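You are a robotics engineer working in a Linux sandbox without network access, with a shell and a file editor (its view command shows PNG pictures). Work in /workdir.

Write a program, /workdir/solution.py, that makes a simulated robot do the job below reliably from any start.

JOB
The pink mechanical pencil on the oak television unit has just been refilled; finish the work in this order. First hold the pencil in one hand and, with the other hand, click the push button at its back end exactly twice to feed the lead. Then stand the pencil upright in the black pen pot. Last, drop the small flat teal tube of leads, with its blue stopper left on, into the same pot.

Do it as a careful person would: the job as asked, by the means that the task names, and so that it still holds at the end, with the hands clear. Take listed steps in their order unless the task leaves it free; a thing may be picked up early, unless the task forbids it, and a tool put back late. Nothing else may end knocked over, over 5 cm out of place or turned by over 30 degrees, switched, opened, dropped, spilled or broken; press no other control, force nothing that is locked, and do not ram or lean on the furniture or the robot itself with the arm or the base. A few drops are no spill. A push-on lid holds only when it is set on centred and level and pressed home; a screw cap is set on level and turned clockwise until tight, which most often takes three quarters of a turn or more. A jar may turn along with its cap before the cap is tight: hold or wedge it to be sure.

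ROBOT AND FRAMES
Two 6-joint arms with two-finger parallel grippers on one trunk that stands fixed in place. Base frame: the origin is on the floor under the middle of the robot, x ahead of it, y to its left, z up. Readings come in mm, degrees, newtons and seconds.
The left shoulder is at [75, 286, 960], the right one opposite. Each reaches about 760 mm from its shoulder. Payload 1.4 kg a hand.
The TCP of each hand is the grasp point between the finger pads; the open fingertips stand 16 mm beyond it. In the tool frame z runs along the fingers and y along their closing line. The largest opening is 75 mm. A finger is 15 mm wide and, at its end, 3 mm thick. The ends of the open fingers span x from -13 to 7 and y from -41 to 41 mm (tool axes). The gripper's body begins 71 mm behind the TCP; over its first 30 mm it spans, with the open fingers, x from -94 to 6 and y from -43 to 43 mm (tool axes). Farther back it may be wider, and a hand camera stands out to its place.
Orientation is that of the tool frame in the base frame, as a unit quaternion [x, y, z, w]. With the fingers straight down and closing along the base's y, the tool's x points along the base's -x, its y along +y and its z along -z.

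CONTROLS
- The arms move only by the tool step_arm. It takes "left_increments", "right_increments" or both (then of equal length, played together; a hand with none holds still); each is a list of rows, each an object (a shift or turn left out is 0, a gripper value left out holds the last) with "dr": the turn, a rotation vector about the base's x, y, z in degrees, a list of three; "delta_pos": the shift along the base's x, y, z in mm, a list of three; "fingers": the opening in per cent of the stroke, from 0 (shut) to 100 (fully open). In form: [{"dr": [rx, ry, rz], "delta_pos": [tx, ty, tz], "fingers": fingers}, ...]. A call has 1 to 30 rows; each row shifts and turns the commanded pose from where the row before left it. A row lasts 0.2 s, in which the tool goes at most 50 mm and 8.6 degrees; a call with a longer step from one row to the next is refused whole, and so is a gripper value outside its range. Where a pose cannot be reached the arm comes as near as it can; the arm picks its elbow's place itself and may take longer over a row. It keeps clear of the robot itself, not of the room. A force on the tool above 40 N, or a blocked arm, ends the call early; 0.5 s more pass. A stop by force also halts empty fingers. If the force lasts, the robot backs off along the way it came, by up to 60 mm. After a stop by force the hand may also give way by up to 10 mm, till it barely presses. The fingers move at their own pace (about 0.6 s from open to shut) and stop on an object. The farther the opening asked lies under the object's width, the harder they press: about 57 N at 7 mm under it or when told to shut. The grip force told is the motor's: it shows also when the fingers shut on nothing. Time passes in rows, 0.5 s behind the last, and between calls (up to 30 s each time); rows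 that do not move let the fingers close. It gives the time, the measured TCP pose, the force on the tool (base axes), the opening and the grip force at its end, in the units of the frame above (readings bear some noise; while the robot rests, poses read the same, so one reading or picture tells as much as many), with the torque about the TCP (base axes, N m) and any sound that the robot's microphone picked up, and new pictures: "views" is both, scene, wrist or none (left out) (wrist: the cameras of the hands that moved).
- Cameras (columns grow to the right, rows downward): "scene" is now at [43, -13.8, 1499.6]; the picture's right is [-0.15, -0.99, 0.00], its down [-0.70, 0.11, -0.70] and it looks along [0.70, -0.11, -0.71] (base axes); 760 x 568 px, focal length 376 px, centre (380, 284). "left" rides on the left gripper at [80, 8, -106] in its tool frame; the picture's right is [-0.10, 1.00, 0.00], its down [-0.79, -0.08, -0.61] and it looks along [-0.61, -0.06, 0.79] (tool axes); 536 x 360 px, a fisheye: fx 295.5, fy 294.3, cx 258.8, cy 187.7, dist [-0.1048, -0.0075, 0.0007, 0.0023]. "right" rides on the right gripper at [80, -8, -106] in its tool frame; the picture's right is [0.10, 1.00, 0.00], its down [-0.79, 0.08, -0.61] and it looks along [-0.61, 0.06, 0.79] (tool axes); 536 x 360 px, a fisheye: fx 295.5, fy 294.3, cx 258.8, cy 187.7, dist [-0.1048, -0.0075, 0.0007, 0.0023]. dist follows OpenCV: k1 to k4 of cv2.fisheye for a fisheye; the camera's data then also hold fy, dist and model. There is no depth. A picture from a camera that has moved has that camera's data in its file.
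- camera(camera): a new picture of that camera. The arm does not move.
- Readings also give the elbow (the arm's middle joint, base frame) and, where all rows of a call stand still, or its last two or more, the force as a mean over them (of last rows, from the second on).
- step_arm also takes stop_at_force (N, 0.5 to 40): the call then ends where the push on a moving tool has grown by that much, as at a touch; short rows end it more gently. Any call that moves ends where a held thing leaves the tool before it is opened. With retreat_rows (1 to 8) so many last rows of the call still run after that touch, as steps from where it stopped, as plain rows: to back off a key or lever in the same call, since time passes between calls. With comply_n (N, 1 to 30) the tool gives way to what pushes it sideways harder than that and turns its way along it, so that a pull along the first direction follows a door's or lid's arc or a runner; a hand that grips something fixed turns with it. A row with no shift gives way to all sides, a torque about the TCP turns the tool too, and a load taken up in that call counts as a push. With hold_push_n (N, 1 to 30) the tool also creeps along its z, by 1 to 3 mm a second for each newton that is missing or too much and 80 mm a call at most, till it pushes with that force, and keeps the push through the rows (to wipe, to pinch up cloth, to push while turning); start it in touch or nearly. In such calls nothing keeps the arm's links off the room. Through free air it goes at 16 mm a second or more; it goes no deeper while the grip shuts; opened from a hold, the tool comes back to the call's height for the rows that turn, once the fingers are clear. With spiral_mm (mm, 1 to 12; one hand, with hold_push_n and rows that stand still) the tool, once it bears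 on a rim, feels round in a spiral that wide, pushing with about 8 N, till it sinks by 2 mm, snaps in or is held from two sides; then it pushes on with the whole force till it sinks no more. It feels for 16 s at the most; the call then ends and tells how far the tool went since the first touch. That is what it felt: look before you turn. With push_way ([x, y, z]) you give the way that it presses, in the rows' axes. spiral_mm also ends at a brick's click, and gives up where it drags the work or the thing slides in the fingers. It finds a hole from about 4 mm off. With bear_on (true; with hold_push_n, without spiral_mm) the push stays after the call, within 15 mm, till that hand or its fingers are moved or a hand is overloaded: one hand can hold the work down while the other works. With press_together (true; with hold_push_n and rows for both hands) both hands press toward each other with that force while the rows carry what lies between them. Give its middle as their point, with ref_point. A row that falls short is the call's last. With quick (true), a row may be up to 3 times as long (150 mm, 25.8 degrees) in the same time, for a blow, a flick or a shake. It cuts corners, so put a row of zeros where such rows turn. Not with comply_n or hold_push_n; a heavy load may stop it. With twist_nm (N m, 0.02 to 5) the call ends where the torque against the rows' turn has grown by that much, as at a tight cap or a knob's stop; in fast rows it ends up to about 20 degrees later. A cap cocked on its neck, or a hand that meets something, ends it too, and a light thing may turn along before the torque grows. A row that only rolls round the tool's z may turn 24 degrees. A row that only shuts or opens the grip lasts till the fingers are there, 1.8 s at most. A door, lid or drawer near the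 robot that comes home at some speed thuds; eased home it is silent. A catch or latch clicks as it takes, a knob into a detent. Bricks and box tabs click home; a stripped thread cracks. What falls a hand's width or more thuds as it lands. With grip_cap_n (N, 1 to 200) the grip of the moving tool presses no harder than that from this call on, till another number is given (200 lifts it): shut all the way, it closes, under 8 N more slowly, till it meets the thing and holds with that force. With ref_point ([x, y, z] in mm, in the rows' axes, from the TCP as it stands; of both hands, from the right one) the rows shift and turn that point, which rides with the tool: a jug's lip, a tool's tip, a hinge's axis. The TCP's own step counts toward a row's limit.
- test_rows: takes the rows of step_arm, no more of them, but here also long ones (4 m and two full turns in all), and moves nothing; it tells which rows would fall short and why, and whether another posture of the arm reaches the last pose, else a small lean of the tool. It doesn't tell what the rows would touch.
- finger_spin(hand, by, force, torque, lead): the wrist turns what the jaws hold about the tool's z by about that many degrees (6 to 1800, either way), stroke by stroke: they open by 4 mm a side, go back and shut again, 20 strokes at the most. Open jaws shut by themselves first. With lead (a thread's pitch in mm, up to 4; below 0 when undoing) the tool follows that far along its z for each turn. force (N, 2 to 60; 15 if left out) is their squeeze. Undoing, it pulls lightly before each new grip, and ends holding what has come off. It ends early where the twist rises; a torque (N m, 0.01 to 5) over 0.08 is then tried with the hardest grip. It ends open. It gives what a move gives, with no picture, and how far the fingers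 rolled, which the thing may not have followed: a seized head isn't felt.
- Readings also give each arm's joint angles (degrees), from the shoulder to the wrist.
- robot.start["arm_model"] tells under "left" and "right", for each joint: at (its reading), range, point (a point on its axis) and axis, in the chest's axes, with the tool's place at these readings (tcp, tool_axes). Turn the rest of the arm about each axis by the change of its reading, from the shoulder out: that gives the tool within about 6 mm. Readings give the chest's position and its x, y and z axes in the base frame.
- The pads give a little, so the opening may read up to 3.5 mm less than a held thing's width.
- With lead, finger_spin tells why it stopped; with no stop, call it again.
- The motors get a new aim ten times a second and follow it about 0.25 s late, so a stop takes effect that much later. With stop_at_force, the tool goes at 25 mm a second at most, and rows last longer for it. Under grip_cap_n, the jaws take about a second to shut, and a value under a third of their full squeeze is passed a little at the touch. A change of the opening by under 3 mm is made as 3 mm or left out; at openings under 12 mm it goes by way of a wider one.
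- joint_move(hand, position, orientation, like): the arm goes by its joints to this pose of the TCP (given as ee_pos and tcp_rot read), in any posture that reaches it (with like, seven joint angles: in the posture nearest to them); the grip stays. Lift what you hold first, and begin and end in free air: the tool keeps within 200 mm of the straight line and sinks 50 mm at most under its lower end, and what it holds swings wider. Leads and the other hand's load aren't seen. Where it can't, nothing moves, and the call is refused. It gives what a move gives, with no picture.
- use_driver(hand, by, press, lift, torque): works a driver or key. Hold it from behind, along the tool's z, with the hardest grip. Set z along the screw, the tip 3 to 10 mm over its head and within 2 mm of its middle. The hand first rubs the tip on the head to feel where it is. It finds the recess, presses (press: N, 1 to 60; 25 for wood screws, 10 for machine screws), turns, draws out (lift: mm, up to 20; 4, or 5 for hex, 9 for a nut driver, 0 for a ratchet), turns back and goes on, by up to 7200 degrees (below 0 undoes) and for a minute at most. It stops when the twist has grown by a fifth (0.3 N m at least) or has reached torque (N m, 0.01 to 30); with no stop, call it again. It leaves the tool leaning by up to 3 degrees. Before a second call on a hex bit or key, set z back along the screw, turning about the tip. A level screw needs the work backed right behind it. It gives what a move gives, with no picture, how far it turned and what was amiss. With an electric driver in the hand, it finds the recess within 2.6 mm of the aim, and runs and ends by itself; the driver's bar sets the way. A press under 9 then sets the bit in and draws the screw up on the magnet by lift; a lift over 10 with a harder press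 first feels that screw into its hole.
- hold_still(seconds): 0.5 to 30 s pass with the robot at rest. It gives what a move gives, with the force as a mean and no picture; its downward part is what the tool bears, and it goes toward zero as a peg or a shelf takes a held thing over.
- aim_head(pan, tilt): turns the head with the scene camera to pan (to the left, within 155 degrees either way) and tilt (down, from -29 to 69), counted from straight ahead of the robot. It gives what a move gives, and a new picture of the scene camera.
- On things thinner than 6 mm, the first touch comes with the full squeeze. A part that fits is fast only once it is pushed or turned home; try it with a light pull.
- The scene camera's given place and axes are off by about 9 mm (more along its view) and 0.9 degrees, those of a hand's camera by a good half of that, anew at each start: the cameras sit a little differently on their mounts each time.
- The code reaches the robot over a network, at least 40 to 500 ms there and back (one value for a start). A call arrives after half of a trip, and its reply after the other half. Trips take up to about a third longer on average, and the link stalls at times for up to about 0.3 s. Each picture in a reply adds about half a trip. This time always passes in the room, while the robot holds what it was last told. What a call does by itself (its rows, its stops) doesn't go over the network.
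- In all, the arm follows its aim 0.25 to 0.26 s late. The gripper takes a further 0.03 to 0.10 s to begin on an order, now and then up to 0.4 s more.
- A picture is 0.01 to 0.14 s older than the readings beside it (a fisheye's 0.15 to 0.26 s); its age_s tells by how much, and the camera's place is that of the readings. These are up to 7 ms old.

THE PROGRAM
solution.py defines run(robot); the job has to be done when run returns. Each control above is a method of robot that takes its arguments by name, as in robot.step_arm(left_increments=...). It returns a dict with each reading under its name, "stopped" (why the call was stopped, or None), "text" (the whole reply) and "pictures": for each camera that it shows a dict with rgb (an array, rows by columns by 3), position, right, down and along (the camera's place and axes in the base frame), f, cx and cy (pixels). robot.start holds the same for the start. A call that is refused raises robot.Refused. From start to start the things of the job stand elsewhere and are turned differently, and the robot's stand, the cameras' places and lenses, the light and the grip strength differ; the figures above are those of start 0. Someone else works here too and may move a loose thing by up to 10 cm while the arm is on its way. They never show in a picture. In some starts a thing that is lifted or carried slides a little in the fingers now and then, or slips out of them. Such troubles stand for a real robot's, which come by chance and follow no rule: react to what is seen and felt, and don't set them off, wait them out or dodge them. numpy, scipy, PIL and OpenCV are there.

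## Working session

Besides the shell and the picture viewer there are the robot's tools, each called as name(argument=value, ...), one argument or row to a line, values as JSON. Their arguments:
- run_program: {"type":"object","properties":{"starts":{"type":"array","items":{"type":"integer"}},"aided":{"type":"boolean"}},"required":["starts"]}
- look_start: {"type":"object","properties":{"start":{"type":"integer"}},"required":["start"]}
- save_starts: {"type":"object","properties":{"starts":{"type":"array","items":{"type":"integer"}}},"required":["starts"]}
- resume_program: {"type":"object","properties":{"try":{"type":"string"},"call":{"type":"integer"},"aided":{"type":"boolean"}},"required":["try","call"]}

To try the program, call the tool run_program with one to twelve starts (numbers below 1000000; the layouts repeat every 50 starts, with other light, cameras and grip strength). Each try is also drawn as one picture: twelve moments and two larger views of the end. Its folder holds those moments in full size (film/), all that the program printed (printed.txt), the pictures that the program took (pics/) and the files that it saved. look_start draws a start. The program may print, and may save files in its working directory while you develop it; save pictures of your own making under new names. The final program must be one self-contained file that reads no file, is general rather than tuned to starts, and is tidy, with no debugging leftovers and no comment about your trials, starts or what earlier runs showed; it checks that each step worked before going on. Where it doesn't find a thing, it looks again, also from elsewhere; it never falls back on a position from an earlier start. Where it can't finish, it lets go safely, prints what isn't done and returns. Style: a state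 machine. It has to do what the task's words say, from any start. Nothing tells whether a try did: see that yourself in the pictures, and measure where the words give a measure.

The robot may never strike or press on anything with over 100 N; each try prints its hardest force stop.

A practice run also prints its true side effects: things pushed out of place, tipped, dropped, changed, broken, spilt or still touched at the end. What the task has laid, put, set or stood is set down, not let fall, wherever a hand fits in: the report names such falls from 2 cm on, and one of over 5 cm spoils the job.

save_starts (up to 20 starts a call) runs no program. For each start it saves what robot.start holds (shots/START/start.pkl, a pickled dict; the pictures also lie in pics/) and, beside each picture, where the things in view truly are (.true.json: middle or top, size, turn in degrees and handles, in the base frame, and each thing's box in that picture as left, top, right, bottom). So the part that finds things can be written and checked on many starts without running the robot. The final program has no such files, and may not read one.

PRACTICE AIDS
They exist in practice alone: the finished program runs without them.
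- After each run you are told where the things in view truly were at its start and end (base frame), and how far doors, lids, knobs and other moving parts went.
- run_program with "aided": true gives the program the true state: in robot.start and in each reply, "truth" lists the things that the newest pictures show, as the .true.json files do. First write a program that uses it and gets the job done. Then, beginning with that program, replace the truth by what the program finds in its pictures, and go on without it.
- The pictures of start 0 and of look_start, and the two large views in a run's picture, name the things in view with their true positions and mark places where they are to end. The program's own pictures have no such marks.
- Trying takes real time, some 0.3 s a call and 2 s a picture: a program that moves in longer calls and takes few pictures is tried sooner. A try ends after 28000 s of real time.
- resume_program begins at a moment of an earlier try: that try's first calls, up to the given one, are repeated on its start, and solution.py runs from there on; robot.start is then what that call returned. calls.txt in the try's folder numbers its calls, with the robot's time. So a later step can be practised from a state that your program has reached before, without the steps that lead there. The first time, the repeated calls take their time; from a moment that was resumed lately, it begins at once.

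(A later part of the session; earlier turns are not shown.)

run_program(
  starts=[732012,733013,734014,735015,736016,737017,738018,739019,740020,741021,742022,743023],
)

```text
start 732012: the program ran to its end; ended at 282 s after 133 calls; force stops 0; side effects: none; picture: runs/059_start732012/film.png
truly, at the start (base frame, mm): mechanical pencil middle [500.0, -61.0, 716.0], turned 0.0 degrees; pen pot middle [604.0, 278.0, 759.0], turned -4.0 degrees; lead tube middle [500.0, 114.0, 713.0], turned 0.0 degrees
truly, at the end (base frame, mm): mechanical pencil middle [611.0, 308.0, 774.0], turned -166.0 degrees; pink pencil button middle [612.0, 322.0, 840.0], slid to -0.0 (shut 0.0, open 3.0); pen pot middle [609.0, 284.0, 759.0], turned -5.0 degrees; lead tube middle [611.0, 284.0, 733.0], turned -79.0 degrees; lead tube cap middle [581.0, 278.0, 719.0], turned -79.0 degrees; pen middle [500.0, 850.0, 715.0], turned -90.0 degrees; top grey drawer middle [471.0, 740.0, 549.0], slid to 0.0 (shut 0.0, open 400.0)
truly, parts that move: top grey drawer slides from 0 (shut) to 400 (open) mm: 0 at the start, 0 to 0 on the way, 0 at the end; pink pencil button slides from 0 (shut) to 3 (open) mm: -0 at the start, -0 to 3 on the way, -0 at the end; wood door turns from 0 (shut) to 100 (open) degrees: 0 at the start, 0 to 0 on the way, 0 at the end
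The job is done.

start 733013: the program ran to its end; ended at 283 s after 131 calls; force stops 0; side effects: none; picture: runs/059_start733013/film.png
truly, at the start (base frame, mm): mechanical pencil middle [450.0, -61.0, 716.0], turned 0.0 degrees; pen pot middle [513.0, 303.0, 759.0], turned 22.0 degrees; lead tube middle [450.0, 114.0, 713.0], turned 0.0 degrees; lead tube cap middle [450.0, 80.0, 713.0], turned 0.0 degrees
truly, at the end (base frame, mm): mechanical pencil middle [529.0, 308.0, 764.0], turned -163.0 degrees; pink pencil button middle [522.0, 346.0, 820.0], slid to -0.0 (shut 0.0, open 3.0); pen pot middle [521.0, 307.0, 759.0], turned 26.0 degrees; lead tube middle [518.0, 293.0, 745.0], turned -65.0 degrees; lead tube cap middle [493.0, 298.0, 722.0], turned -65.0 degrees; pen middle [450.0, 850.0, 715.0], turned -90.0 degrees; top grey drawer middle [421.0, 740.0, 549.0], slid to 0.0 (shut 0.0, open 400.0)
truly, parts that move: top grey drawer slides from 0 (shut) to 400 (open) mm: 0 at the start, 0 to 0 on the way, 0 at the end; pink pencil button slides from 0 (shut) to 3 (open) mm: -0 at the start, -0 to 3 on the way, -0 at the end; wood door turns from 0 (shut) to 100 (open) degrees: 0 at the start, 0 to 0 on the way, 0 at the end
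The job is done.

start 734014: the program ran to its end; ended at 274 s after 137 calls; force stops 0; side effects: none; picture: runs/059_start734014/film.png
truly, at the start (base frame, mm): mechanical pencil middle [500.0, -111.0, 716.0], turned 0.0 degrees; pen pot middle [595.0, 171.0, 759.0], turned -76.0 degrees; lead tube middle [500.0, 64.0, 713.0], turned 0.0 degrees
truly, at the end (base frame, mm): mechanical pencil middle [600.0, 195.0, 774.0], turned -178.0 degrees; pink pencil button middle [602.0, 209.0, 840.0], slid to -0.0 (shut 0.0, open 3.0); pen pot middle [599.0, 171.0, 759.0], turned -75.0 degrees; lead tube middle [597.0, 174.0, 731.0], turned 90.0 degrees; pen middle [400.0, 800.0, 715.0], turned -90.0 degrees; pen middle [500.0, 800.0, 715.0], turned -90.0 degrees; top grey drawer middle [471.0, 690.0, 549.0], slid to 0.0 (shut 0.0, open 400.0); lead tube cap middle [629.0, 173.0, 745.0], turned 90.0 degrees
truly, parts that move: top grey drawer slides from 0 (shut) to 400 (open) mm: 0 at the start, 0 to 0 on the way, 0 at the end; pink pencil button slides from 0 (shut) to 3 (open) mm: -0 at the start, -0 to 3 on the way, -0 at the end; wood door turns from 0 (shut) to 100 (open) degrees: 0 at the start, 0 to 0 on the way, 0 at the end
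The job is done.

start 735015: the program ran to its end; ended at 278 s after 135 calls; force stops 0; side effects: none; picture: runs/059_start735015/film.png
truly, at the start (base frame, mm): mechanical pencil middle [450.0, -111.0, 716.0], turned 0.0 degrees; pen pot middle [570.0, 195.0, 759.0], turned -76.0 degrees; lead tube middle [450.0, 64.0, 713.0], turned 0.0 degrees
truly, at the end (base frame, mm): mechanical pencil middle [583.0, 223.0, 773.0], turned 177.0 degrees; pink pencil button middle [585.0, 238.0, 840.0], slid to -0.0 (shut 0.0, open 3.0); pen pot middle [576.0, 201.0, 759.0], turned -77.0 degrees; lead tube middle [578.0, 201.0, 733.0], turned -91.0 degrees; pen middle [450.0, 800.0, 715.0], turned -90.0 degrees; lead tube cap middle [546.0, 201.0, 719.0], turned -91.0 degrees; top grey drawer middle [421.0, 690.0, 549.0], slid to 0.0 (shut 0.0, open 400.0)
truly, parts that move: top grey drawer slides from 0 (shut) to 400 (open) mm: 0 at the start, 0 to 0 on the way, 0 at the end; pink pencil button slides from 0 (shut) to 3 (open) mm: -0 at the start, -0 to 3 on the way, -0 at the end; wood door turns from 0 (shut) to 100 (open) degrees: 0 at the start, 0 to 0 on the way, 0 at the end
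The job is done.

start 736016: the program ran to its end; ended at 280 s after 139 calls; force stops 0; side effects: none; picture: runs/059_start736016/film.png
truly, at the start (base frame, mm): mechanical pencil middle [500.0, -111.0, 716.0], turned 0.0 degrees; pen pot middle [624.0, 244.0, 759.0], turned -65.0 degrees; lead tube middle [500.0, 64.0, 713.0], turned 0.0 degrees
truly, at the end (base frame, mm): mechanical pencil middle [629.0, 271.0, 773.0], turned 158.0 degrees; pink pencil button middle [629.0, 285.0, 840.0], slid to -0.0 (shut 0.0, open 3.0); pen pot middle [626.0, 247.0, 759.0], turned -67.0 degrees; lead tube middle [627.0, 247.0, 734.0], turned -103.0 degrees; pen middle [400.0, 800.0, 715.0], turned -90.0 degrees; pen middle [500.0, 800.0, 715.0], turned -90.0 degrees; lead tube cap middle [597.0, 252.0, 720.0], turned -103.0 degrees; top grey drawer middle [471.0, 690.0, 549.0], slid to 0.0 (shut 0.0, open 400.0)
truly, parts that move: top grey drawer slides from 0 (shut) to 400 (open) mm: 0 at the start, 0 to 0 on the way, 0 at the end; pink pencil button slides from 0 (shut) to 3 (open) mm: -0 at the start, -0 to 3 on the way, -0 at the end; wood door turns from 0 (shut) to 100 (open) degrees: 0 at the start, 0 to 0 on the way, 0 at the end
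The job is done.

start 737017: the program ran to its end; ended at 378 s after 170 calls; force stops 0; side effects: none; picture: runs/059_start737017/film.png
truly, at the start (base frame, mm): mechanical pencil middle [550.0, -161.0, 716.0], turned 0.0 degrees; pen pot middle [601.0, 105.0, 759.0], turned -2.0 degrees; lead tube middle [550.0, 14.0, 713.0], turned 0.0 degrees
truly, at the end (base frame, mm): mechanical pencil middle [614.0, 128.0, 774.0], turned 167.0 degrees; pink pencil button middle [620.0, 140.0, 840.0], slid to -0.0 (shut 0.0, open 3.0); pen pot middle [603.0, 106.0, 759.0], turned -1.0 degrees; lead tube middle [605.0, 105.0, 733.0], turned -105.0 degrees; pen middle [450.0, 750.0, 715.0], turned -90.0 degrees; pen middle [550.0, 750.0, 715.0], turned -90.0 degrees; top grey drawer middle [521.0, 640.0, 549.0], slid to 0.0 (shut 0.0, open 400.0); lead tube cap middle [574.0, 113.0, 719.0], turned -105.0 degrees
truly, parts that move: top grey drawer slides from 0 (shut) to 400 (open) mm: 0 at the start, 0 to 0 on the way, 0 at the end; pink pencil button slides from 0 (shut) to 3 (open) mm: -0 at the start, -0 to 3 on the way, -0 at the end; wood door turns from 0 (shut) to 100 (open) degrees: 0 at the start, 0 to 0 on the way, 0 at the end
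The job is done.

start 738018: the program ran to its end; ended at 302 s after 138 calls; force stops 0; side effects: none; picture: runs/059_start738018/film.png
truly, at the start (base frame, mm): mechanical pencil middle [500.0, -111.0, 716.0], turned 0.0 degrees; pen pot middle [573.0, 266.0, 759.0], turned 40.0 degrees; lead tube middle [500.0, 64.0, 713.0], turned 0.0 degrees
truly, at the end (base frame, mm): mechanical pencil middle [578.0, 295.0, 774.0], turned 178.0 degrees; pink pencil button middle [581.0, 308.0, 840.0], slid to -0.0 (shut 0.0, open 3.0); pen pot middle [578.0, 271.0, 759.0], turned 39.0 degrees; lead tube middle [580.0, 267.0, 732.0], turned -96.0 degrees; lead tube cap middle [549.0, 270.0, 719.0], turned -96.0 degrees; pen middle [400.0, 800.0, 715.0], turned -90.0 degrees; pen middle [500.0, 800.0, 715.0], turned -90.0 degrees; top grey drawer middle [471.0, 690.0, 549.0], slid to 0.0 (shut 0.0, open 400.0)
truly, parts that move: top grey drawer slides from 0 (shut) to 400 (open) mm: 0 at the start, 0 to 0 on the way, 0 at the end; pink pencil button slides from 0 (shut) to 3 (open) mm: -0 at the start, -0 to 3 on the way, -0 at the end; wood door turns from 0 (shut) to 100 (open) degrees: 0 at the start, 0 to 0 on the way, 0 at the end
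The job is done.

start 739019: the program ran to its end; ended at 339 s after 145 calls; force stops 0; side effects: none; picture: runs/059_start739019/film.png
truly, at the start (base frame, mm): mechanical pencil middle [550.0, -61.0, 716.0], turned 0.0 degrees; pen pot middle [645.0, 209.0, 759.0], turned 137.0 degrees; lead tube middle [550.0, 114.0, 713.0], turned 0.0 degrees
truly, at the end (base frame, mm): mechanical pencil middle [657.0, 235.0, 773.0], turned 173.0 degrees; pink pencil button middle [657.0, 251.0, 839.0], slid to -0.0 (shut 0.0, open 3.0); pen pot middle [650.0, 213.0, 759.0], turned 135.0 degrees; lead tube middle [652.0, 214.0, 732.0], turned -90.0 degrees; lead tube cap middle [621.0, 213.0, 719.0], turned -90.0 degrees; pen middle [550.0, 850.0, 715.0], turned -90.0 degrees; top grey drawer middle [521.0, 740.0, 549.0], slid to 0.0 (shut 0.0, open 400.0)
truly, parts that move: top grey drawer slides from 0 (shut) to 400 (open) mm: 0 at the start, 0 to 0 on the way, 0 at the end; pink pencil button slides from 0 (shut) to 3 (open) mm: -0 at the start, -0 to 3 on the way, -0 at the end; wood door turns from 0 (shut) to 100 (open) degrees: 0 at the start, 0 to 0 on the way, 0 at the end
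The job is done.

start 740020: the program ran to its end; ended at 268 s after 132 calls; force stops 0; side effects: none; picture: runs/059_start740020/film.png
truly, at the start (base frame, mm): mechanical pencil middle [550.0, -61.0, 716.0], turned 0.0 degrees; pen pot middle [682.0, 339.0, 759.0], turned -122.0 degrees; lead tube middle [550.0, 114.0, 713.0], turned 0.0 degrees
truly, at the end (base frame, mm): mechanical pencil middle [675.0, 363.0, 773.0], turned 177.0 degrees; pink pencil button middle [670.0, 377.0, 840.0], slid to -0.0 (shut 0.0, open 3.0); pen pot middle [683.0, 341.0, 759.0], turned -123.0 degrees; lead tube middle [685.0, 340.0, 733.0], turned -74.0 degrees; lead tube cap middle [655.0, 331.0, 719.0], turned -74.0 degrees; pen middle [550.0, 850.0, 715.0], turned -90.0 degrees; top grey drawer middle [521.0, 740.0, 549.0], slid to 0.0 (shut 0.0, open 400.0)
truly, parts that move: top grey drawer slides from 0 (shut) to 400 (open) mm: 0 at the start, 0 to 0 on the way, 0 at the end; pink pencil button slides from 0 (shut) to 3 (open) mm: -0 at the start, -0 to 3 on the way, -0 at the end; wood door turns from 0 (shut) to 100 (open) degrees: 0 at the start, 0 to 0 on the way, 0 at the end
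The job is done.

start 741021: the program ran to its end; ended at 273 s after 134 calls; force stops 0; side effects: none; picture: runs/059_start741021/film.png
truly, at the start (base frame, mm): mechanical pencil middle [500.0, -161.0, 716.0], turned 0.0 degrees; pen pot middle [619.0, 160.0, 759.0], turned -30.0 degrees; lead tube middle [500.0, 14.0, 713.0], turned 0.0 degrees
truly, at the end (base frame, mm): mechanical pencil middle [624.0, 188.0, 773.0], turned 173.0 degrees; pink pencil button middle [622.0, 202.0, 840.0], slid to -0.0 (shut 0.0, open 3.0); pen pot middle [625.0, 164.0, 759.0], turned -30.0 degrees; lead tube middle [627.0, 163.0, 732.0], turned -75.0 degrees; pen middle [400.0, 750.0, 715.0], turned -90.0 degrees; pen middle [500.0, 750.0, 715.0], turned -90.0 degrees; top grey drawer middle [471.0, 640.0, 549.0], slid to 0.0 (shut 0.0, open 400.0); eraser middle [550.0, 880.0, 716.0], turned -75.0 degrees; lead tube cap middle [596.0, 155.0, 719.0], turned -75.0 degrees
truly, parts that move: top grey drawer slides from 0 (shut) to 400 (open) mm: 0 at the start, 0 to 0 on the way, 0 at the end; pink pencil button slides from 0 (shut) to 3 (open) mm: -0 at the start, -0 to 3 on the way, -0 at the end; wood door turns from 0 (shut) to 100 (open) degrees: 0 at the start, 0 to 0 on the way, 0 at the end
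The job is done.

start 742022: the program ran to its end; ended at 272 s after 136 calls; force stops 0; side effects: none; picture: runs/059_start742022/film.png
truly, at the start (base frame, mm): mechanical pencil middle [500.0, -61.0, 716.0], turned 0.0 degrees; pen pot middle [657.0, 284.0, 759.0], turned 32.0 degrees; lead tube middle [500.0, 114.0, 713.0], turned 0.0 degrees
truly, at the end (base frame, mm): mechanical pencil middle [658.0, 314.0, 773.0], turned -171.0 degrees; pink pencil button middle [656.0, 328.0, 840.0], slid to -0.0 (shut 0.0, open 3.0); pen pot middle [658.0, 290.0, 759.0], turned 31.0 degrees; lead tube middle [675.0, 282.0, 751.0], turned -97.0 degrees; lead tube cap middle [661.0, 284.0, 720.0], turned -97.0 degrees; pen middle [500.0, 850.0, 715.0], turned -90.0 degrees; top grey drawer middle [471.0, 740.0, 549.0], slid to 0.0 (shut 0.0, open 400.0)
truly, parts that move: top grey drawer slides from 0 (shut) to 400 (open) mm: 0 at the start, 0 to 0 on the way, 0 at the end; pink pencil button slides from 0 (shut) to 3 (open) mm: -0 at the start, -0 to 3 on the way, -0 at the end; wood door turns from 0 (shut) to 100 (open) degrees: 0 at the start, 0 to 0 on the way, 0 at the end
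The job is done.

start 743023: the program ran to its end; ended at 255 s after 128 calls; force stops 0; side effects: none; picture: runs/059_start743023/film.png
truly, at the start (base frame, mm): mechanical pencil middle [550.0, -111.0, 716.0], turned 0.0 degrees; pen pot middle [651.0, 250.0, 759.0], turned -129.0 degrees; lead tube middle [550.0, 64.0, 713.0], turned 0.0 degrees
truly, at the end (base frame, mm): mechanical pencil middle [656.0, 274.0, 773.0], turned 143.0 degrees; pink pencil button middle [662.0, 287.0, 840.0], slid to -0.0 (shut 0.0, open 3.0); pen pot middle [652.0, 251.0, 759.0], turned -129.0 degrees; lead tube middle [654.0, 250.0, 733.0], turned -80.0 degrees; pen middle [450.0, 800.0, 715.0], turned -90.0 degrees; lead tube cap middle [623.0, 245.0, 719.0], turned -80.0 degrees; pen middle [550.0, 800.0, 715.0], turned -90.0 degrees; top grey drawer middle [521.0, 690.0, 549.0], slid to 0.0 (shut 0.0, open 400.0)
truly, parts that move: top grey drawer slides from 0 (shut) to 400 (open) mm: 0 at the start, 0 to 0 on the way, 0 at the end; pink pencil button slides from 0 (shut) to 3 (open) mm: -0 at the start, -0 to 3 on the way, -0 at the end; wood door turns from 0 (shut) to 100 (open) degrees: 0 at the start, 0 to 0 on the way, 0 at the end
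The job is done.
```

View /workdir/runs/059_start733013/film.png

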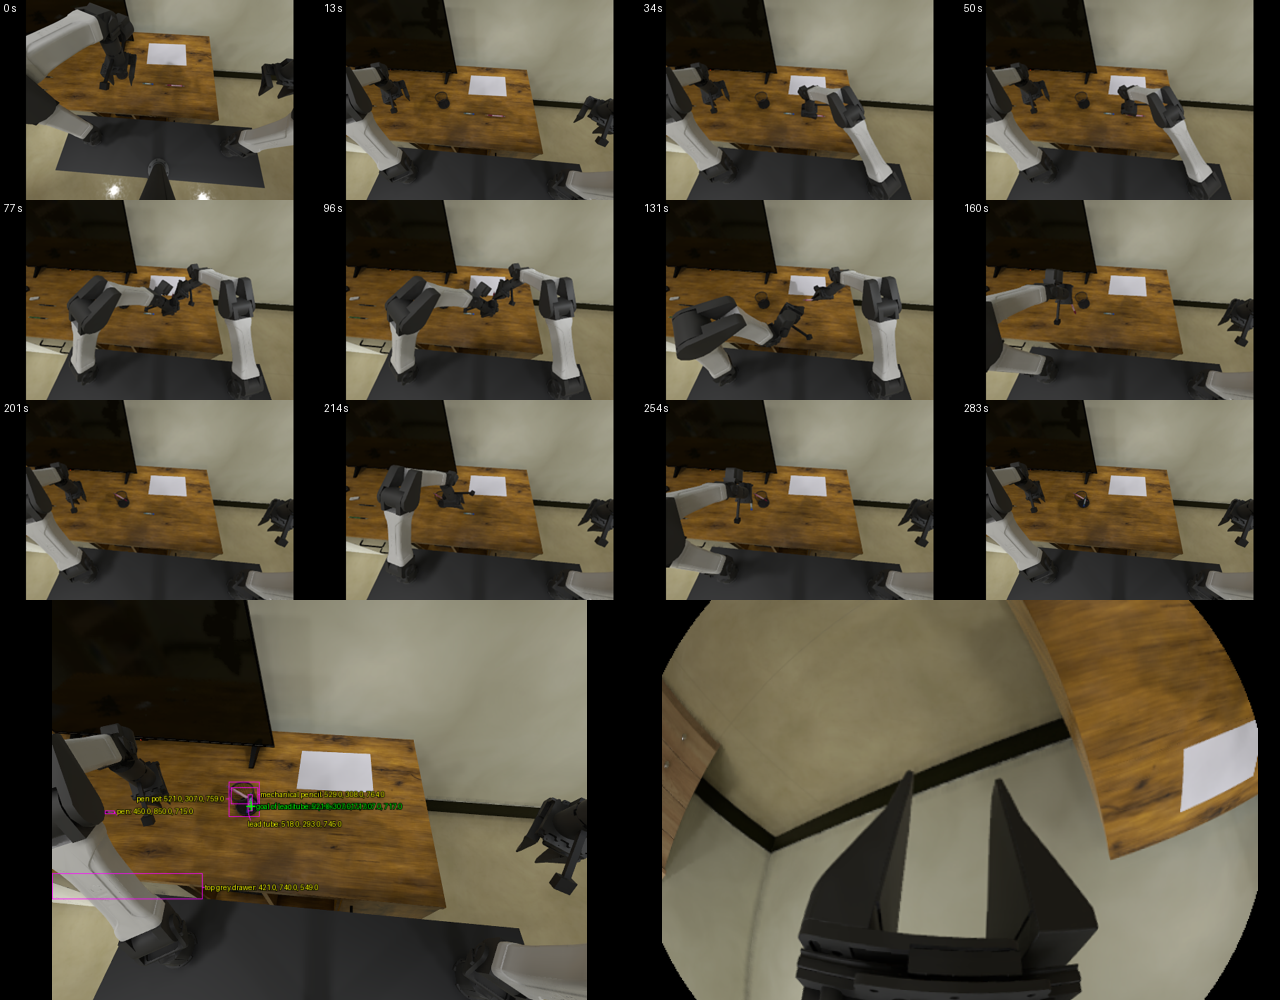

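run_program(
  starts=[744024,745025,746026,747027,748028,749029,750030,751031,752032,753033,754034,755035],
)

```text
start 744024: the program ran to its end; ended at 287 s after 144 calls; force stops 0; side effects: none; picture: runs/060_start744024/film.png
truly, at the start (base frame, mm): mechanical pencil middle [500.0, -111.0, 716.0], turned 0.0 degrees; pen pot middle [585.0, 112.0, 759.0], turned -44.0 degrees; lead tube middle [500.0, 64.0, 713.0], turned 0.0 degrees
truly, at the end (base frame, mm): mechanical pencil middle [594.0, 137.0, 774.0], turned 173.0 degrees; pink pencil button middle [598.0, 148.0, 841.0], slid to -0.0 (shut 0.0, open 3.0); pen pot middle [587.0, 113.0, 759.0], turned -44.0 degrees; lead tube middle [585.0, 114.0, 732.0], turned 70.0 degrees; pen middle [500.0, 800.0, 715.0], turned -90.0 degrees; top grey drawer middle [471.0, 690.0, 549.0], slid to 0.0 (shut 0.0, open 400.0)
truly, parts that move: top grey drawer slides from 0 (shut) to 400 (open) mm: 0 at the start, 0 to 0 on the way, 0 at the end; pink pencil button slides from 0 (shut) to 3 (open) mm: -0 at the start, -0 to 3 on the way, -0 at the end; wood door turns from 0 (shut) to 100 (open) degrees: 0 at the start, 0 to 0 on the way, 0 at the end
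The job is done.

start 745025: the program ran to its end; ended at 263 s after 135 calls; force stops 0; side effects: none; picture: runs/060_start745025/film.png
truly, at the start (base frame, mm): mechanical pencil middle [500.0, -111.0, 716.0], turned 0.0 degrees; pen pot middle [578.0, 215.0, 759.0], turned -71.0 degrees; lead tube middle [500.0, 64.0, 713.0], turned 0.0 degrees
truly, at the end (base frame, mm): mechanical pencil middle [583.0, 240.0, 773.0], turned 147.0 degrees; pink pencil button middle [585.0, 253.0, 840.0], slid to -0.0 (shut 0.0, open 3.0); pen pot middle [578.0, 216.0, 759.0], turned -72.0 degrees; lead tube middle [580.0, 216.0, 732.0], turned -87.0 degrees; pen middle [400.0, 800.0, 715.0], turned -90.0 degrees; pen middle [500.0, 800.0, 715.0], turned -90.0 degrees; lead tube cap middle [549.0, 214.0, 719.0], turned -87.0 degrees; top grey drawer middle [471.0, 690.0, 549.0], slid to 0.0 (shut 0.0, open 400.0)
truly, parts that move: top grey drawer slides from 0 (shut) to 400 (open) mm: 0 at the start, 0 to 0 on the way, 0 at the end; pink pencil button slides from 0 (shut) to 3 (open) mm: -0 at the start, -0 to 3 on the way, -0 at the end; wood door turns from 0 (shut) to 100 (open) degrees: 0 at the start, 0 to 0 on the way, 0 at the end
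The job is done.

start 746026: the program ran to its end; ended at 311 s after 136 calls; force stops 0; side effects: none; picture: runs/060_start746026/film.png
truly, at the start (base frame, mm): mechanical pencil middle [500.0, -111.0, 716.0], turned 0.0 degrees; pen pot middle [625.0, 171.0, 759.0], turned 9.0 degrees; lead tube middle [500.0, 64.0, 713.0], turned 0.0 degrees
truly, at the end (base frame, mm): mechanical pencil middle [637.0, 197.0, 773.0], turned 177.0 degrees; pink pencil button middle [640.0, 211.0, 840.0], slid to -0.0 (shut 0.0, open 3.0); pen pot middle [628.0, 175.0, 759.0], turned 9.0 degrees; lead tube middle [630.0, 171.0, 732.0], turned -96.0 degrees; pen middle [400.0, 800.0, 715.0], turned -90.0 degrees; pen middle [500.0, 800.0, 715.0], turned -90.0 degrees; top grey drawer middle [471.0, 690.0, 549.0], slid to 0.0 (shut 0.0, open 400.0); lead tube cap middle [599.0, 175.0, 719.0], turned -96.0 degrees
truly, parts that move: top grey drawer slides from 0 (shut) to 400 (open) mm: 0 at the start, 0 to 0 on the way, 0 at the end; pink pencil button slides from 0 (shut) to 3 (open) mm: -0 at the start, -0 to 3 on the way, -0 at the end; wood door turns from 0 (shut) to 100 (open) degrees: 0 at the start, 0 to 0 on the way, 0 at the end
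The job is done.

start 747027: the program ran to its end; ended at 266 s after 133 calls; force stops 0; side effects: none; picture: runs/060_start747027/film.png
truly, at the start (base frame, mm): mechanical pencil middle [450.0, -61.0, 716.0], turned 0.0 degrees; pen pot middle [493.0, 247.0, 759.0], turned 127.0 degrees; lead tube middle [450.0, 114.0, 713.0], turned 0.0 degrees; lead tube cap middle [450.0, 80.0, 713.0], turned 0.0 degrees
truly, at the end (base frame, mm): mechanical pencil middle [503.0, 271.0, 773.0], turned 178.0 degrees; pink pencil button middle [506.0, 286.0, 839.0], slid to -0.0 (shut 0.0, open 3.0); pen pot middle [498.0, 249.0, 759.0], turned 130.0 degrees; lead tube middle [496.0, 248.0, 732.0], turned 102.0 degrees; lead tube cap middle [526.0, 255.0, 746.0], turned 102.0 degrees; top grey drawer middle [421.0, 740.0, 549.0], slid to 0.0 (shut 0.0, open 400.0)
truly, parts that move: top grey drawer slides from 0 (shut) to 400 (open) mm: 0 at the start, 0 to 0 on the way, 0 at the end; pink pencil button slides from 0 (shut) to 3 (open) mm: -0 at the start, -0 to 3 on the way, -0 at the end; wood door turns from 0 (shut) to 100 (open) degrees: 0 at the start, 0 to 0 on the way, 0 at the end
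The job is done.

start 748028: the program ran to its end; ended at 258 s after 131 calls; force stops 0; side effects: none; picture: runs/060_start748028/film.png
truly, at the start (base frame, mm): mechanical pencil middle [500.0, -61.0, 716.0], turned 0.0 degrees; pen pot middle [633.0, 241.0, 759.0], turned 93.0 degrees; lead tube middle [500.0, 115.0, 713.0], turned 0.0 degrees
truly, at the end (base frame, mm): mechanical pencil middle [634.0, 268.0, 773.0], turned -174.0 degrees; pink pencil button middle [628.0, 282.0, 840.0], slid to -0.0 (shut 0.0, open 3.0); pen pot middle [635.0, 245.0, 759.0], turned 91.0 degrees; lead tube middle [637.0, 243.0, 732.0], turned -74.0 degrees; lead tube cap middle [607.0, 234.0, 719.0], turned -74.0 degrees; pen middle [500.0, 850.0, 715.0], turned -90.0 degrees; top grey drawer middle [471.0, 740.0, 549.0], slid to 0.0 (shut 0.0, open 400.0)
truly, parts that move: top grey drawer slides from 0 (shut) to 400 (open) mm: 0 at the start, 0 to 0 on the way, 0 at the end; pink pencil button slides from 0 (shut) to 3 (open) mm: -0 at the start, -0 to 3 on the way, -0 at the end; wood door turns from 0 (shut) to 100 (open) degrees: 0 at the start, 0 to 0 on the way, 0 at the end
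The job is done.

start 749029: the program ran to its end; ended at 259 s after 135 calls; force stops 0; side effects: none; picture: runs/060_start749029/film.png
truly, at the start (base frame, mm): mechanical pencil middle [500.0, -111.0, 716.0], turned 0.0 degrees; pen pot middle [558.0, 205.0, 759.0], turned 155.0 degrees; lead tube middle [500.0, 64.0, 713.0], turned 0.0 degrees
truly, at the end (base frame, mm): mechanical pencil middle [567.0, 239.0, 773.0], turned 173.0 degrees; pink pencil button middle [570.0, 254.0, 840.0], slid to -0.0 (shut 0.0, open 3.0); pen pot middle [561.0, 218.0, 759.0], turned 154.0 degrees; lead tube middle [559.0, 219.0, 732.0], turned 87.0 degrees; pen middle [400.0, 800.0, 715.0], turned -90.0 degrees; pen middle [500.0, 800.0, 715.0], turned -90.0 degrees; lead tube cap middle [590.0, 217.0, 746.0], turned 87.0 degrees; top grey drawer middle [471.0, 690.0, 549.0], slid to 0.0 (shut 0.0, open 400.0)
truly, parts that move: top grey drawer slides from 0 (shut) to 400 (open) mm: 0 at the start, 0 to 0 on the way, 0 at the end; pink pencil button slides from 0 (shut) to 3 (open) mm: -0 at the start, -0 to 3 on the way, -0 at the end; wood door turns from 0 (shut) to 100 (open) degrees: 0 at the start, 0 to 0 on the way, 0 at the end
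The job is done.

start 750030: the program ran to its end; ended at 297 s after 136 calls; force stops 0; side effects: none; picture: runs/060_start750030/film.png
truly, at the start (base frame, mm): mechanical pencil middle [500.0, -61.0, 716.0], turned 0.0 degrees; pen pot middle [528.0, 231.0, 759.0], turned 89.0 degrees; lead tube middle [500.0, 114.0, 713.0], turned 0.0 degrees
truly, at the end (base frame, mm): mechanical pencil middle [541.0, 257.0, 774.0], turned -99.0 degrees; pink pencil button middle [542.0, 272.0, 840.0], slid to -0.0 (shut 0.0, open 3.0); pen pot middle [537.0, 234.0, 759.0], turned 88.0 degrees; lead tube middle [535.0, 232.0, 733.0], turned 83.0 degrees; lead tube cap middle [565.0, 228.0, 748.0], turned 83.0 degrees; pen middle [500.0, 850.0, 715.0], turned -90.0 degrees; top grey drawer middle [471.0, 740.0, 549.0], slid to 0.0 (shut 0.0, open 400.0)
truly, parts that move: top grey drawer slides from 0 (shut) to 400 (open) mm: 0 at the start, 0 to 0 on the way, 0 at the end; pink pencil button slides from 0 (shut) to 3 (open) mm: -0 at the start, -0 to 3 on the way, -0 at the end; wood door turns from 0 (shut) to 100 (open) degrees: 0 at the start, 0 to 0 on the way, 0 at the end
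The job is done.

start 751031: the program ran to its end; ended at 289 s after 138 calls; force stops 0; side effects: none; picture: runs/060_start751031/film.png
truly, at the start (base frame, mm): mechanical pencil middle [550.0, -161.0, 716.0], turned 0.0 degrees; pen pot middle [619.0, 155.0, 759.0], turned 80.0 degrees; lead tube middle [550.0, 14.0, 713.0], turned 0.0 degrees
truly, at the end (base frame, mm): mechanical pencil middle [632.0, 182.0, 773.0], turned 171.0 degrees; pink pencil button middle [638.0, 197.0, 839.0], slid to -0.0 (shut 0.0, open 3.0); pen pot middle [624.0, 162.0, 759.0], turned 81.0 degrees; lead tube middle [626.0, 162.0, 734.0], turned -89.0 degrees; pen middle [450.0, 750.0, 715.0], turned -90.0 degrees; pen middle [550.0, 750.0, 715.0], turned -90.0 degrees; top grey drawer middle [521.0, 640.0, 549.0], slid to 0.0 (shut 0.0, open 400.0); lead tube cap middle [594.0, 163.0, 720.0], turned -89.0 degrees; eraser middle [600.0, 880.0, 716.0], turned -75.0 degrees
truly, parts that move: top grey drawer slides from 0 (shut) to 400 (open) mm: 0 at the start, 0 to 0 on the way, 0 at the end; pink pencil button slides from 0 (shut) to 3 (open) mm: -0 at the start, -0 to 3 on the way, -0 at the end; wood door turns from 0 (shut) to 100 (open) degrees: 0 at the start, 0 to 0 on the way, 0 at the end
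The job is done.

start 752032: the program ran to its end; ended at 274 s after 134 calls; force stops 0; side effects: none; picture: runs/060_start752032/film.png
truly, at the start (base frame, mm): mechanical pencil middle [450.0, -111.0, 716.0], turned 0.0 degrees; pen pot middle [606.0, 157.0, 759.0], turned -101.0 degrees; lead tube middle [450.0, 64.0, 713.0], turned 0.0 degrees
truly, at the end (base frame, mm): mechanical pencil middle [613.0, 182.0, 773.0], turned 176.0 degrees; pink pencil button middle [615.0, 196.0, 840.0], slid to -0.0 (shut 0.0, open 3.0); pen pot middle [609.0, 158.0, 759.0], turned -100.0 degrees; lead tube middle [610.0, 158.0, 733.0], turned -90.0 degrees; pen middle [450.0, 800.0, 715.0], turned -90.0 degrees; top grey drawer middle [421.0, 690.0, 549.0], slid to 0.0 (shut 0.0, open 400.0); lead tube cap middle [579.0, 158.0, 719.0], turned -90.0 degrees
truly, parts that move: top grey drawer slides from 0 (shut) to 400 (open) mm: 0 at the start, 0 to 0 on the way, 0 at the end; pink pencil button slides from 0 (shut) to 3 (open) mm: -0 at the start, -0 to 3 on the way, -0 at the end; wood door turns from 0 (shut) to 100 (open) degrees: 0 at the start, 0 to 0 on the way, 0 at the end
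The job is done.

start 753033: the program ran to its end; ended at 290 s after 139 calls; force stops 0; side effects: none; picture: runs/060_start753033/film.png
truly, at the start (base frame, mm): mechanical pencil middle [550.0, -111.0, 716.0], turned 0.0 degrees; pen pot middle [659.0, 100.0, 759.0], turned -116.0 degrees; lead tube middle [550.0, 64.0, 713.0], turned 0.0 degrees
truly, at the end (base frame, mm): mechanical pencil middle [662.0, 123.0, 773.0], turned -170.0 degrees; pink pencil button middle [662.0, 138.0, 840.0], slid to -0.0 (shut 0.0, open 3.0); pen pot middle [661.0, 100.0, 759.0], turned -116.0 degrees; lead tube middle [663.0, 101.0, 734.0], turned -95.0 degrees; pen middle [450.0, 800.0, 715.0], turned -90.0 degrees; pen middle [550.0, 800.0, 715.0], turned -90.0 degrees; top grey drawer middle [521.0, 690.0, 549.0], slid to 0.0 (shut 0.0, open 400.0)
truly, parts that move: top grey drawer slides from 0 (shut) to 400 (open) mm: 0 at the start, 0 to 0 on the way, 0 at the end; pink pencil button slides from 0 (shut) to 3 (open) mm: -0 at the start, -0 to 3 on the way, -0 at the end; wood door turns from 0 (shut) to 100 (open) degrees: 0 at the start, 0 to 0 on the way, 0 at the end
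The job is done.

start 754034: the program ran to its end; ended at 286 s after 156 calls; force stops 0; side effects: none; picture: runs/060_start754034/film.png
truly, at the start (base frame, mm): mechanical pencil middle [550.0, -161.0, 716.0], turned 0.0 degrees; pen pot middle [685.0, 235.0, 759.0], turned 90.0 degrees; lead tube middle [550.0, 14.0, 713.0], turned 0.0 degrees
truly, at the end (base frame, mm): mechanical pencil middle [703.0, 258.0, 773.0], turned -174.0 degrees; pink pencil button middle [704.0, 274.0, 839.0], slid to -0.0 (shut 0.0, open 3.0); pen pot middle [691.0, 238.0, 759.0], turned 92.0 degrees; lead tube middle [693.0, 238.0, 733.0], turned -88.0 degrees; pen middle [450.0, 750.0, 715.0], turned -90.0 degrees; pen middle [550.0, 750.0, 715.0], turned -90.0 degrees; top grey drawer middle [521.0, 640.0, 549.0], slid to 0.0 (shut 0.0, open 400.0); lead tube cap middle [662.0, 237.0, 719.0], turned -88.0 degrees
truly, parts that move: top grey drawer slides from 0 (shut) to 400 (open) mm: 0 at the start, 0 to 0 on the way, 0 at the end; pink pencil button slides from 0 (shut) to 3 (open) mm: -0 at the start, -0 to 3 on the way, -0 at the end; wood door turns from 0 (shut) to 100 (open) degrees: 0 at the start, 0 to 0 on the way, 0 at the end
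The job is done.

start 755035: the program ran to its end; ended at 303 s after 130 calls; force stops 0; side effects: none; picture: runs/060_start755035/film.png
truly, at the start (base frame, mm): mechanical pencil middle [500.0, -61.0, 716.0], turned 0.0 degrees; pen pot middle [596.0, 160.0, 759.0], turned -97.0 degrees; lead tube middle [500.0, 114.0, 713.0], turned 0.0 degrees
truly, at the end (base frame, mm): mechanical pencil middle [605.0, 188.0, 773.0], turned 168.0 degrees; pink pencil button middle [606.0, 204.0, 839.0], slid to -0.0 (shut 0.0, open 3.0); pen pot middle [600.0, 165.0, 759.0], turned -101.0 degrees; lead tube middle [598.0, 165.0, 732.0], turned 78.0 degrees; pen middle [500.0, 850.0, 715.0], turned -90.0 degrees; top grey drawer middle [471.0, 740.0, 549.0], slid to 0.0 (shut 0.0, open 400.0); lead tube cap middle [629.0, 159.0, 746.0], turned 78.0 degrees
truly, parts that move: top grey drawer slides from 0 (shut) to 400 (open) mm: 0 at the start, 0 to 0 on the way, 0 at the end; pink pencil button slides from 0 (shut) to 3 (open) mm: -0 at the start, -0 to 3 on the way, -0 at the end; wood door turns from 0 (shut) to 100 (open) degrees: 0 at the start, 0 to 0 on the way, 0 at the end
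The job is done.
```

run_program(
  starts=[756036,757037,758038,759039,760040,761041,762042,763043,764044,765045,766046,767047],
)

```text
start 756036: the program ran to its end; ended at 271 s after 136 calls; force stops 0; side effects: none; picture: runs/061_start756036/film.png
truly, at the start (base frame, mm): mechanical pencil middle [450.0, -161.0, 716.0], turned 0.0 degrees; pen pot middle [512.0, 204.0, 759.0], turned 91.0 degrees; lead tube middle [450.0, 14.0, 713.0], turned 0.0 degrees
truly, at the end (base frame, mm): mechanical pencil middle [530.0, 226.0, 773.0], turned 151.0 degrees; pink pencil button middle [533.0, 240.0, 840.0], slid to -0.0 (shut 0.0, open 3.0); pen pot middle [520.0, 204.0, 759.0], turned 93.0 degrees; lead tube middle [521.0, 204.0, 734.0], turned -98.0 degrees; pen middle [450.0, 750.0, 715.0], turned -90.0 degrees; pen middle [350.0, 750.0, 715.0], turned -90.0 degrees; lead tube cap middle [490.0, 206.0, 720.0], turned -98.0 degrees; top grey drawer middle [421.0, 640.0, 549.0], slid to 0.0 (shut 0.0, open 400.0); television middle [826.0, 637.0, 1012.0], turned -90.0 degrees
truly, parts that move: top grey drawer slides from 0 (shut) to 400 (open) mm: 0 at the start, 0 to 0 on the way, 0 at the end; pink pencil button slides from 0 (shut) to 3 (open) mm: -0 at the start, -0 to 3 on the way, -0 at the end; wood door turns from 0 (shut) to 100 (open) degrees: 0 at the start, 0 to 0 on the way, 0 at the end
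The job is done.

start 757037: the program ran to its end; ended at 251 s after 130 calls; force stops 0; side effects: none; picture: runs/061_start757037/film.png
truly, at the start (base frame, mm): mechanical pencil middle [450.0, -61.0, 716.0], turned 0.0 degrees; pen pot middle [477.0, 275.0, 759.0], turned 41.0 degrees; lead tube middle [450.0, 114.0, 713.0], turned 0.0 degrees; lead tube cap middle [450.0, 80.0, 713.0], turned 0.0 degrees
truly, at the end (base frame, mm): mechanical pencil middle [489.0, 297.0, 773.0], turned 176.0 degrees; pink pencil button middle [494.0, 312.0, 840.0], slid to -0.0 (shut 0.0, open 3.0); pen pot middle [482.0, 275.0, 759.0], turned 41.0 degrees; lead tube middle [481.0, 273.0, 731.0], turned 114.0 degrees; top grey drawer middle [421.0, 740.0, 549.0], slid to 0.0 (shut 0.0, open 400.0)
truly, parts that move: top grey drawer slides from 0 (shut) to 400 (open) mm: 0 at the start, 0 to 0 on the way, 0 at the end; pink pencil button slides from 0 (shut) to 3 (open) mm: -0 at the start, -0 to 3 on the way, -0 at the end; wood door turns from 0 (shut) to 100 (open) degrees: 0 at the start, 0 to 0 on the way, 0 at the end
The job is done.

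start 758038: the program ran to its end; ended at 257 s after 135 calls; force stops 0; side effects: none; picture: runs/061_start758038/film.png
truly, at the start (base frame, mm): mechanical pencil middle [450.0, -111.0, 716.0], turned 0.0 degrees; pen pot middle [547.0, 177.0, 759.0], turned -67.0 degrees; lead tube middle [450.0, 64.0, 713.0], turned 0.0 degrees
truly, at the end (base frame, mm): mechanical pencil middle [557.0, 204.0, 774.0], turned 180.0 degrees; pink pencil button middle [559.0, 216.0, 841.0], slid to -0.0 (shut 0.0, open 3.0); pen pot middle [556.0, 179.0, 759.0], turned -68.0 degrees; lead tube middle [554.0, 179.0, 732.0], turned 72.0 degrees; pen middle [450.0, 800.0, 715.0], turned -90.0 degrees; top grey drawer middle [421.0, 690.0, 549.0], slid to 0.0 (shut 0.0, open 400.0); lead tube cap middle [584.0, 171.0, 746.0], turned 72.0 degrees
truly, parts that move: top grey drawer slides from 0 (shut) to 400 (open) mm: 0 at the start, 0 to 0 on the way, 0 at the end; pink pencil button slides from 0 (shut) to 3 (open) mm: -0 at the start, -0 to 3 on the way, -0 at the end; wood door turns from 0 (shut) to 100 (open) degrees: 0 at the start, 0 to 0 on the way, 0 at the end
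The job is done.

start 759039: the program ran to its end; ended at 294 s after 153 calls; force stops 0; side effects: none; picture: runs/061_start759039/film.png
truly, at the start (base frame, mm): mechanical pencil middle [550.0, -61.0, 716.0], turned 0.0 degrees; pen pot middle [619.0, 314.0, 759.0], turned -61.0 degrees; lead tube middle [550.0, 115.0, 713.0], turned 0.0 degrees
truly, at the end (base frame, mm): mechanical pencil middle [624.0, 337.0, 773.0], turned 168.0 degrees; pink pencil button middle [630.0, 350.0, 840.0], slid to -0.0 (shut 0.0, open 3.0); pen pot middle [620.0, 314.0, 759.0], turned -60.0 degrees; lead tube middle [622.0, 316.0, 732.0], turned -75.0 degrees; lead tube cap middle [591.0, 308.0, 719.0], turned -75.0 degrees; pen middle [550.0, 850.0, 715.0], turned -90.0 degrees; top grey drawer middle [521.0, 740.0, 549.0], slid to 0.0 (shut 0.0, open 400.0)
truly, parts that move: top grey drawer slides from 0 (shut) to 400 (open) mm: 0 at the start, 0 to 0 on the way, 0 at the end; pink pencil button slides from 0 (shut) to 3 (open) mm: -0 at the start, -0 to 3 on the way, -0 at the end; wood door turns from 0 (shut) to 100 (open) degrees: 0 at the start, 0 to 0 on the way, 0 at the end
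The job is done.

start 760040: the program ran to its end; ended at 283 s after 136 calls; force stops 0; side effects: none; picture: runs/061_start760040/film.png
truly, at the start (base frame, mm): mechanical pencil middle [550.0, -111.0, 716.0], turned 0.0 degrees; pen pot middle [703.0, 214.0, 759.0], turned 170.0 degrees; lead tube middle [550.0, 64.0, 713.0], turned 0.0 degrees
truly, at the end (base frame, mm): mechanical pencil middle [691.0, 234.0, 773.0], turned -161.0 degrees; pink pencil button middle [682.0, 246.0, 840.0], slid to -0.0 (shut 0.0, open 3.0); pen pot middle [703.0, 214.0, 759.0], turned 170.0 degrees; lead tube middle [710.0, 201.0, 748.0], turned -97.0 degrees; pen middle [450.0, 800.0, 715.0], turned -90.0 degrees; pen middle [550.0, 800.0, 715.0], turned -90.0 degrees; top grey drawer middle [521.0, 690.0, 549.0], slid to 0.0 (shut 0.0, open 400.0); lead tube cap middle [690.0, 202.0, 721.0], turned -97.0 degrees
truly, parts that move: top grey drawer slides from 0 (shut) to 400 (open) mm: 0 at the start, 0 to 0 on the way, 0 at the end; pink pencil button slides from 0 (shut) to 3 (open) mm: -0 at the start, -0 to 3 on the way, -0 at the end; wood door turns from 0 (shut) to 100 (open) degrees: 0 at the start, 0 to 0 on the way, 0 at the end
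The job is done.

start 761041: the program ran to its end; ended at 270 s after 132 calls; force stops 0; side effects: none; picture: runs/061_start761041/film.png
truly, at the start (base frame, mm): mechanical pencil middle [500.0, -111.0, 716.0], turned 0.0 degrees; pen pot middle [519.0, 189.0, 759.0], turned -169.0 degrees; lead tube middle [500.0, 64.0, 713.0], turned 0.0 degrees
truly, at the end (base frame, mm): mechanical pencil middle [538.0, 219.0, 774.0], turned 176.0 degrees; pink pencil button middle [540.0, 232.0, 840.0], slid to -0.0 (shut 0.0, open 3.0); pen pot middle [529.0, 195.0, 759.0], turned -168.0 degrees; lead tube middle [527.0, 192.0, 731.0], turned 88.0 degrees; pen middle [400.0, 800.0, 715.0], turned -90.0 degrees; pen middle [500.0, 800.0, 715.0], turned -90.0 degrees; top grey drawer middle [471.0, 690.0, 549.0], slid to 0.0 (shut 0.0, open 400.0)
truly, parts that move: top grey drawer slides from 0 (shut) to 400 (open) mm: 0 at the start, 0 to 0 on the way, 0 at the end; pink pencil button slides from 0 (shut) to 3 (open) mm: -0 at the start, -0 to 3 on the way, -0 at the end; wood door turns from 0 (shut) to 100 (open) degrees: 0 at the start, 0 to 0 on the way, 0 at the end
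The job is done.

start 762042: the program ran to its end; ended at 277 s after 130 calls; force stops 0; side effects: none; picture: runs/061_start762042/film.png
truly, at the start (base frame, mm): mechanical pencil middle [450.0, -111.0, 716.0], turned 0.0 degrees; pen pot middle [577.0, 178.0, 759.0], turned 40.0 degrees; lead tube middle [450.0, 64.0, 713.0], turned 0.0 degrees
truly, at the end (base frame, mm): mechanical pencil middle [588.0, 201.0, 774.0], turned 164.0 degrees; pink pencil button middle [588.0, 214.0, 840.0], slid to -0.0 (shut 0.0, open 3.0); pen pot middle [580.0, 177.0, 759.0], turned 40.0 degrees; lead tube middle [578.0, 178.0, 731.0], turned 86.0 degrees; pen middle [450.0, 800.0, 715.0], turned -90.0 degrees; top grey drawer middle [421.0, 690.0, 549.0], slid to 0.0 (shut 0.0, open 400.0); lead tube cap middle [609.0, 177.0, 745.0], turned 86.0 degrees
truly, parts that move: top grey drawer slides from 0 (shut) to 400 (open) mm: 0 at the start, 0 to 0 on the way, 0 at the end; pink pencil button slides from 0 (shut) to 3 (open) mm: -0 at the start, -0 to 3 on the way, -0 at the end; wood door turns from 0 (shut) to 100 (open) degrees: 0 at the start, 0 to 0 on the way, 0 at the end
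The job is done.

start 763043: the program ran to its end; ended at 265 s after 131 calls; force stops 0; side effects: none; picture: runs/061_start763043/film.png
truly, at the start (base frame, mm): mechanical pencil middle [500.0, -161.0, 716.0], turned 0.0 degrees; pen pot middle [582.0, 191.0, 759.0], turned 54.0 degrees; lead tube middle [500.0, 14.0, 713.0], turned 0.0 degrees
truly, at the end (base frame, mm): mechanical pencil middle [591.0, 219.0, 773.0], turned 138.0 degrees; pink pencil button middle [596.0, 232.0, 840.0], slid to -0.0 (shut 0.0, open 3.0); pen pot middle [587.0, 195.0, 759.0], turned 56.0 degrees; lead tube middle [590.0, 197.0, 733.0], turned -109.0 degrees; pen middle [400.0, 750.0, 715.0], turned -90.0 degrees; pen middle [500.0, 750.0, 715.0], turned -90.0 degrees; top grey drawer middle [471.0, 640.0, 549.0], slid to 0.0 (shut 0.0, open 400.0); lead tube cap middle [560.0, 206.0, 720.0], turned -109.0 degrees; eraser middle [550.0, 880.0, 716.0], turned -75.0 degrees
truly, parts that move: top grey drawer slides from 0 (shut) to 400 (open) mm: 0 at the start, 0 to 0 on the way, 0 at the end; pink pencil button slides from 0 (shut) to 3 (open) mm: -0 at the start, -0 to 3 on the way, -0 at the end; wood door turns from 0 (shut) to 100 (open) degrees: 0 at the start, 0 to 0 on the way, 0 at the end
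The job is done.

start 764044: the program ran to its end; ended at 260 s after 138 calls; force stops 0; side effects: none; picture: runs/061_start764044/film.png
truly, at the start (base frame, mm): mechanical pencil middle [550.0, -61.0, 716.0], turned 0.0 degrees; pen pot middle [592.0, 266.0, 759.0], turned 45.0 degrees; lead tube middle [550.0, 115.0, 713.0], turned 0.0 degrees
truly, at the end (base frame, mm): mechanical pencil middle [599.0, 294.0, 773.0], turned 156.0 degrees; pink pencil button middle [601.0, 308.0, 840.0], slid to -0.0 (shut 0.0, open 3.0); pen pot middle [596.0, 270.0, 759.0], turned 46.0 degrees; lead tube middle [613.0, 264.0, 748.0], turned 87.0 degrees; lead tube cap middle [627.0, 265.0, 779.0], turned 87.0 degrees; pen middle [550.0, 850.0, 715.0], turned -90.0 degrees; top grey drawer middle [521.0, 740.0, 549.0], slid to 0.0 (shut 0.0, open 400.0)
truly, parts that move: top grey drawer slides from 0 (shut) to 400 (open) mm: 0 at the start, 0 to 0 on the way, 0 at the end; pink pencil button slides from 0 (shut) to 3 (open) mm: -0 at the start, -0 to 3 on the way, -0 at the end; wood door turns from 0 (shut) to 100 (open) degrees: 0 at the start, 0 to 0 on the way, 0 at the end
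The job is done.

start 765045: the program ran to its end; ended at 278 s after 131 calls; force stops 0; side effects: none; picture: runs/061_start765045/film.png
truly, at the start (base frame, mm): mechanical pencil middle [550.0, -161.0, 716.0], turned 0.0 degrees; pen pot middle [675.0, 215.0, 759.0], turned -5.0 degrees; lead tube middle [550.0, 14.0, 713.0], turned 0.0 degrees
truly, at the end (base frame, mm): mechanical pencil middle [670.0, 239.0, 773.0], turned -177.0 degrees; pink pencil button middle [668.0, 254.0, 840.0], slid to -0.0 (shut 0.0, open 3.0); pen pot middle [676.0, 217.0, 759.0], turned -5.0 degrees; lead tube middle [677.0, 217.0, 733.0], turned -81.0 degrees; pen middle [450.0, 750.0, 715.0], turned -90.0 degrees; pen middle [550.0, 750.0, 715.0], turned -90.0 degrees; top grey drawer middle [521.0, 640.0, 549.0], slid to 0.0 (shut 0.0, open 400.0); lead tube cap middle [646.0, 213.0, 719.0], turned -81.0 degrees; eraser middle [600.0, 880.0, 716.0], turned -75.0 degrees
truly, parts that move: top grey drawer slides from 0 (shut) to 400 (open) mm: 0 at the start, 0 to 0 on the way, 0 at the end; pink pencil button slides from 0 (shut) to 3 (open) mm: -0 at the start, -0 to 3 on the way, -0 at the end; wood door turns from 0 (shut) to 100 (open) degrees: 0 at the start, 0 to 0 on the way, 0 at the end
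The job is done.

start 766046: the program ran to its end; ended at 289 s after 145 calls; force stops 0; side effects: none; picture: runs/061_start766046/film.png
truly, at the start (base frame, mm): mechanical pencil middle [500.0, -111.0, 716.0], turned 0.0 degrees; pen pot middle [580.0, 166.0, 759.0], turned 111.0 degrees; lead tube middle [500.0, 64.0, 713.0], turned 0.0 degrees
truly, at the end (base frame, mm): mechanical pencil middle [592.0, 171.0, 764.0], turned -164.0 degrees; pink pencil button middle [569.0, 202.0, 820.0], slid to -0.0 (shut 0.0, open 3.0); pen pot middle [586.0, 167.0, 759.0], turned 112.0 degrees; lead tube middle [580.0, 158.0, 750.0], turned 48.0 degrees; pen middle [400.0, 800.0, 715.0], turned -90.0 degrees; pen middle [500.0, 800.0, 715.0], turned -90.0 degrees; top grey drawer middle [471.0, 690.0, 549.0], slid to 0.0 (shut 0.0, open 400.0); lead tube cap middle [585.0, 168.0, 782.0], turned 48.0 degrees
truly, parts that move: top grey drawer slides from 0 (shut) to 400 (open) mm: 0 at the start, 0 to 0 on the way, 0 at the end; pink pencil button slides from 0 (shut) to 3 (open) mm: -0 at the start, -0 to 3 on the way, -0 at the end; wood door turns from 0 (shut) to 100 (open) degrees: 0 at the start, 0 to 0 on the way, 0 at the end
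The job is done.

start 767047: the program ran to its end; ended at 310 s after 133 calls; force stops 0; side effects: none; picture: runs/061_start767047/film.png
truly, at the start (base frame, mm): mechanical pencil middle [550.0, -161.0, 716.0], turned 0.0 degrees; pen pot middle [640.0, 236.0, 759.0], turned 33.0 degrees; lead tube middle [550.0, 14.0, 713.0], turned 0.0 degrees
truly, at the end (base frame, mm): mechanical pencil middle [653.0, 259.0, 773.0], turned 155.0 degrees; pink pencil button middle [655.0, 273.0, 840.0], slid to -0.0 (shut 0.0, open 3.0); pen pot middle [644.0, 237.0, 759.0], turned 34.0 degrees; lead tube middle [646.0, 238.0, 733.0], turned -97.0 degrees; pen middle [450.0, 750.0, 715.0], turned -90.0 degrees; pen middle [550.0, 750.0, 715.0], turned -90.0 degrees; lead tube cap middle [615.0, 242.0, 719.0], turned -97.0 degrees; top grey drawer middle [521.0, 640.0, 549.0], slid to 0.0 (shut 0.0, open 400.0)
truly, parts that move: top grey drawer slides from 0 (shut) to 400 (open) mm: 0 at the start, 0 to 0 on the way, 0 at the end; pink pencil button slides from 0 (shut) to 3 (open) mm: -0 at the start, -0 to 3 on the way, -0 at the end; wood door turns from 0 (shut) to 100 (open) degrees: 0 at the start, 0 to 0 on the way, 0 at the end
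The job is done.
```

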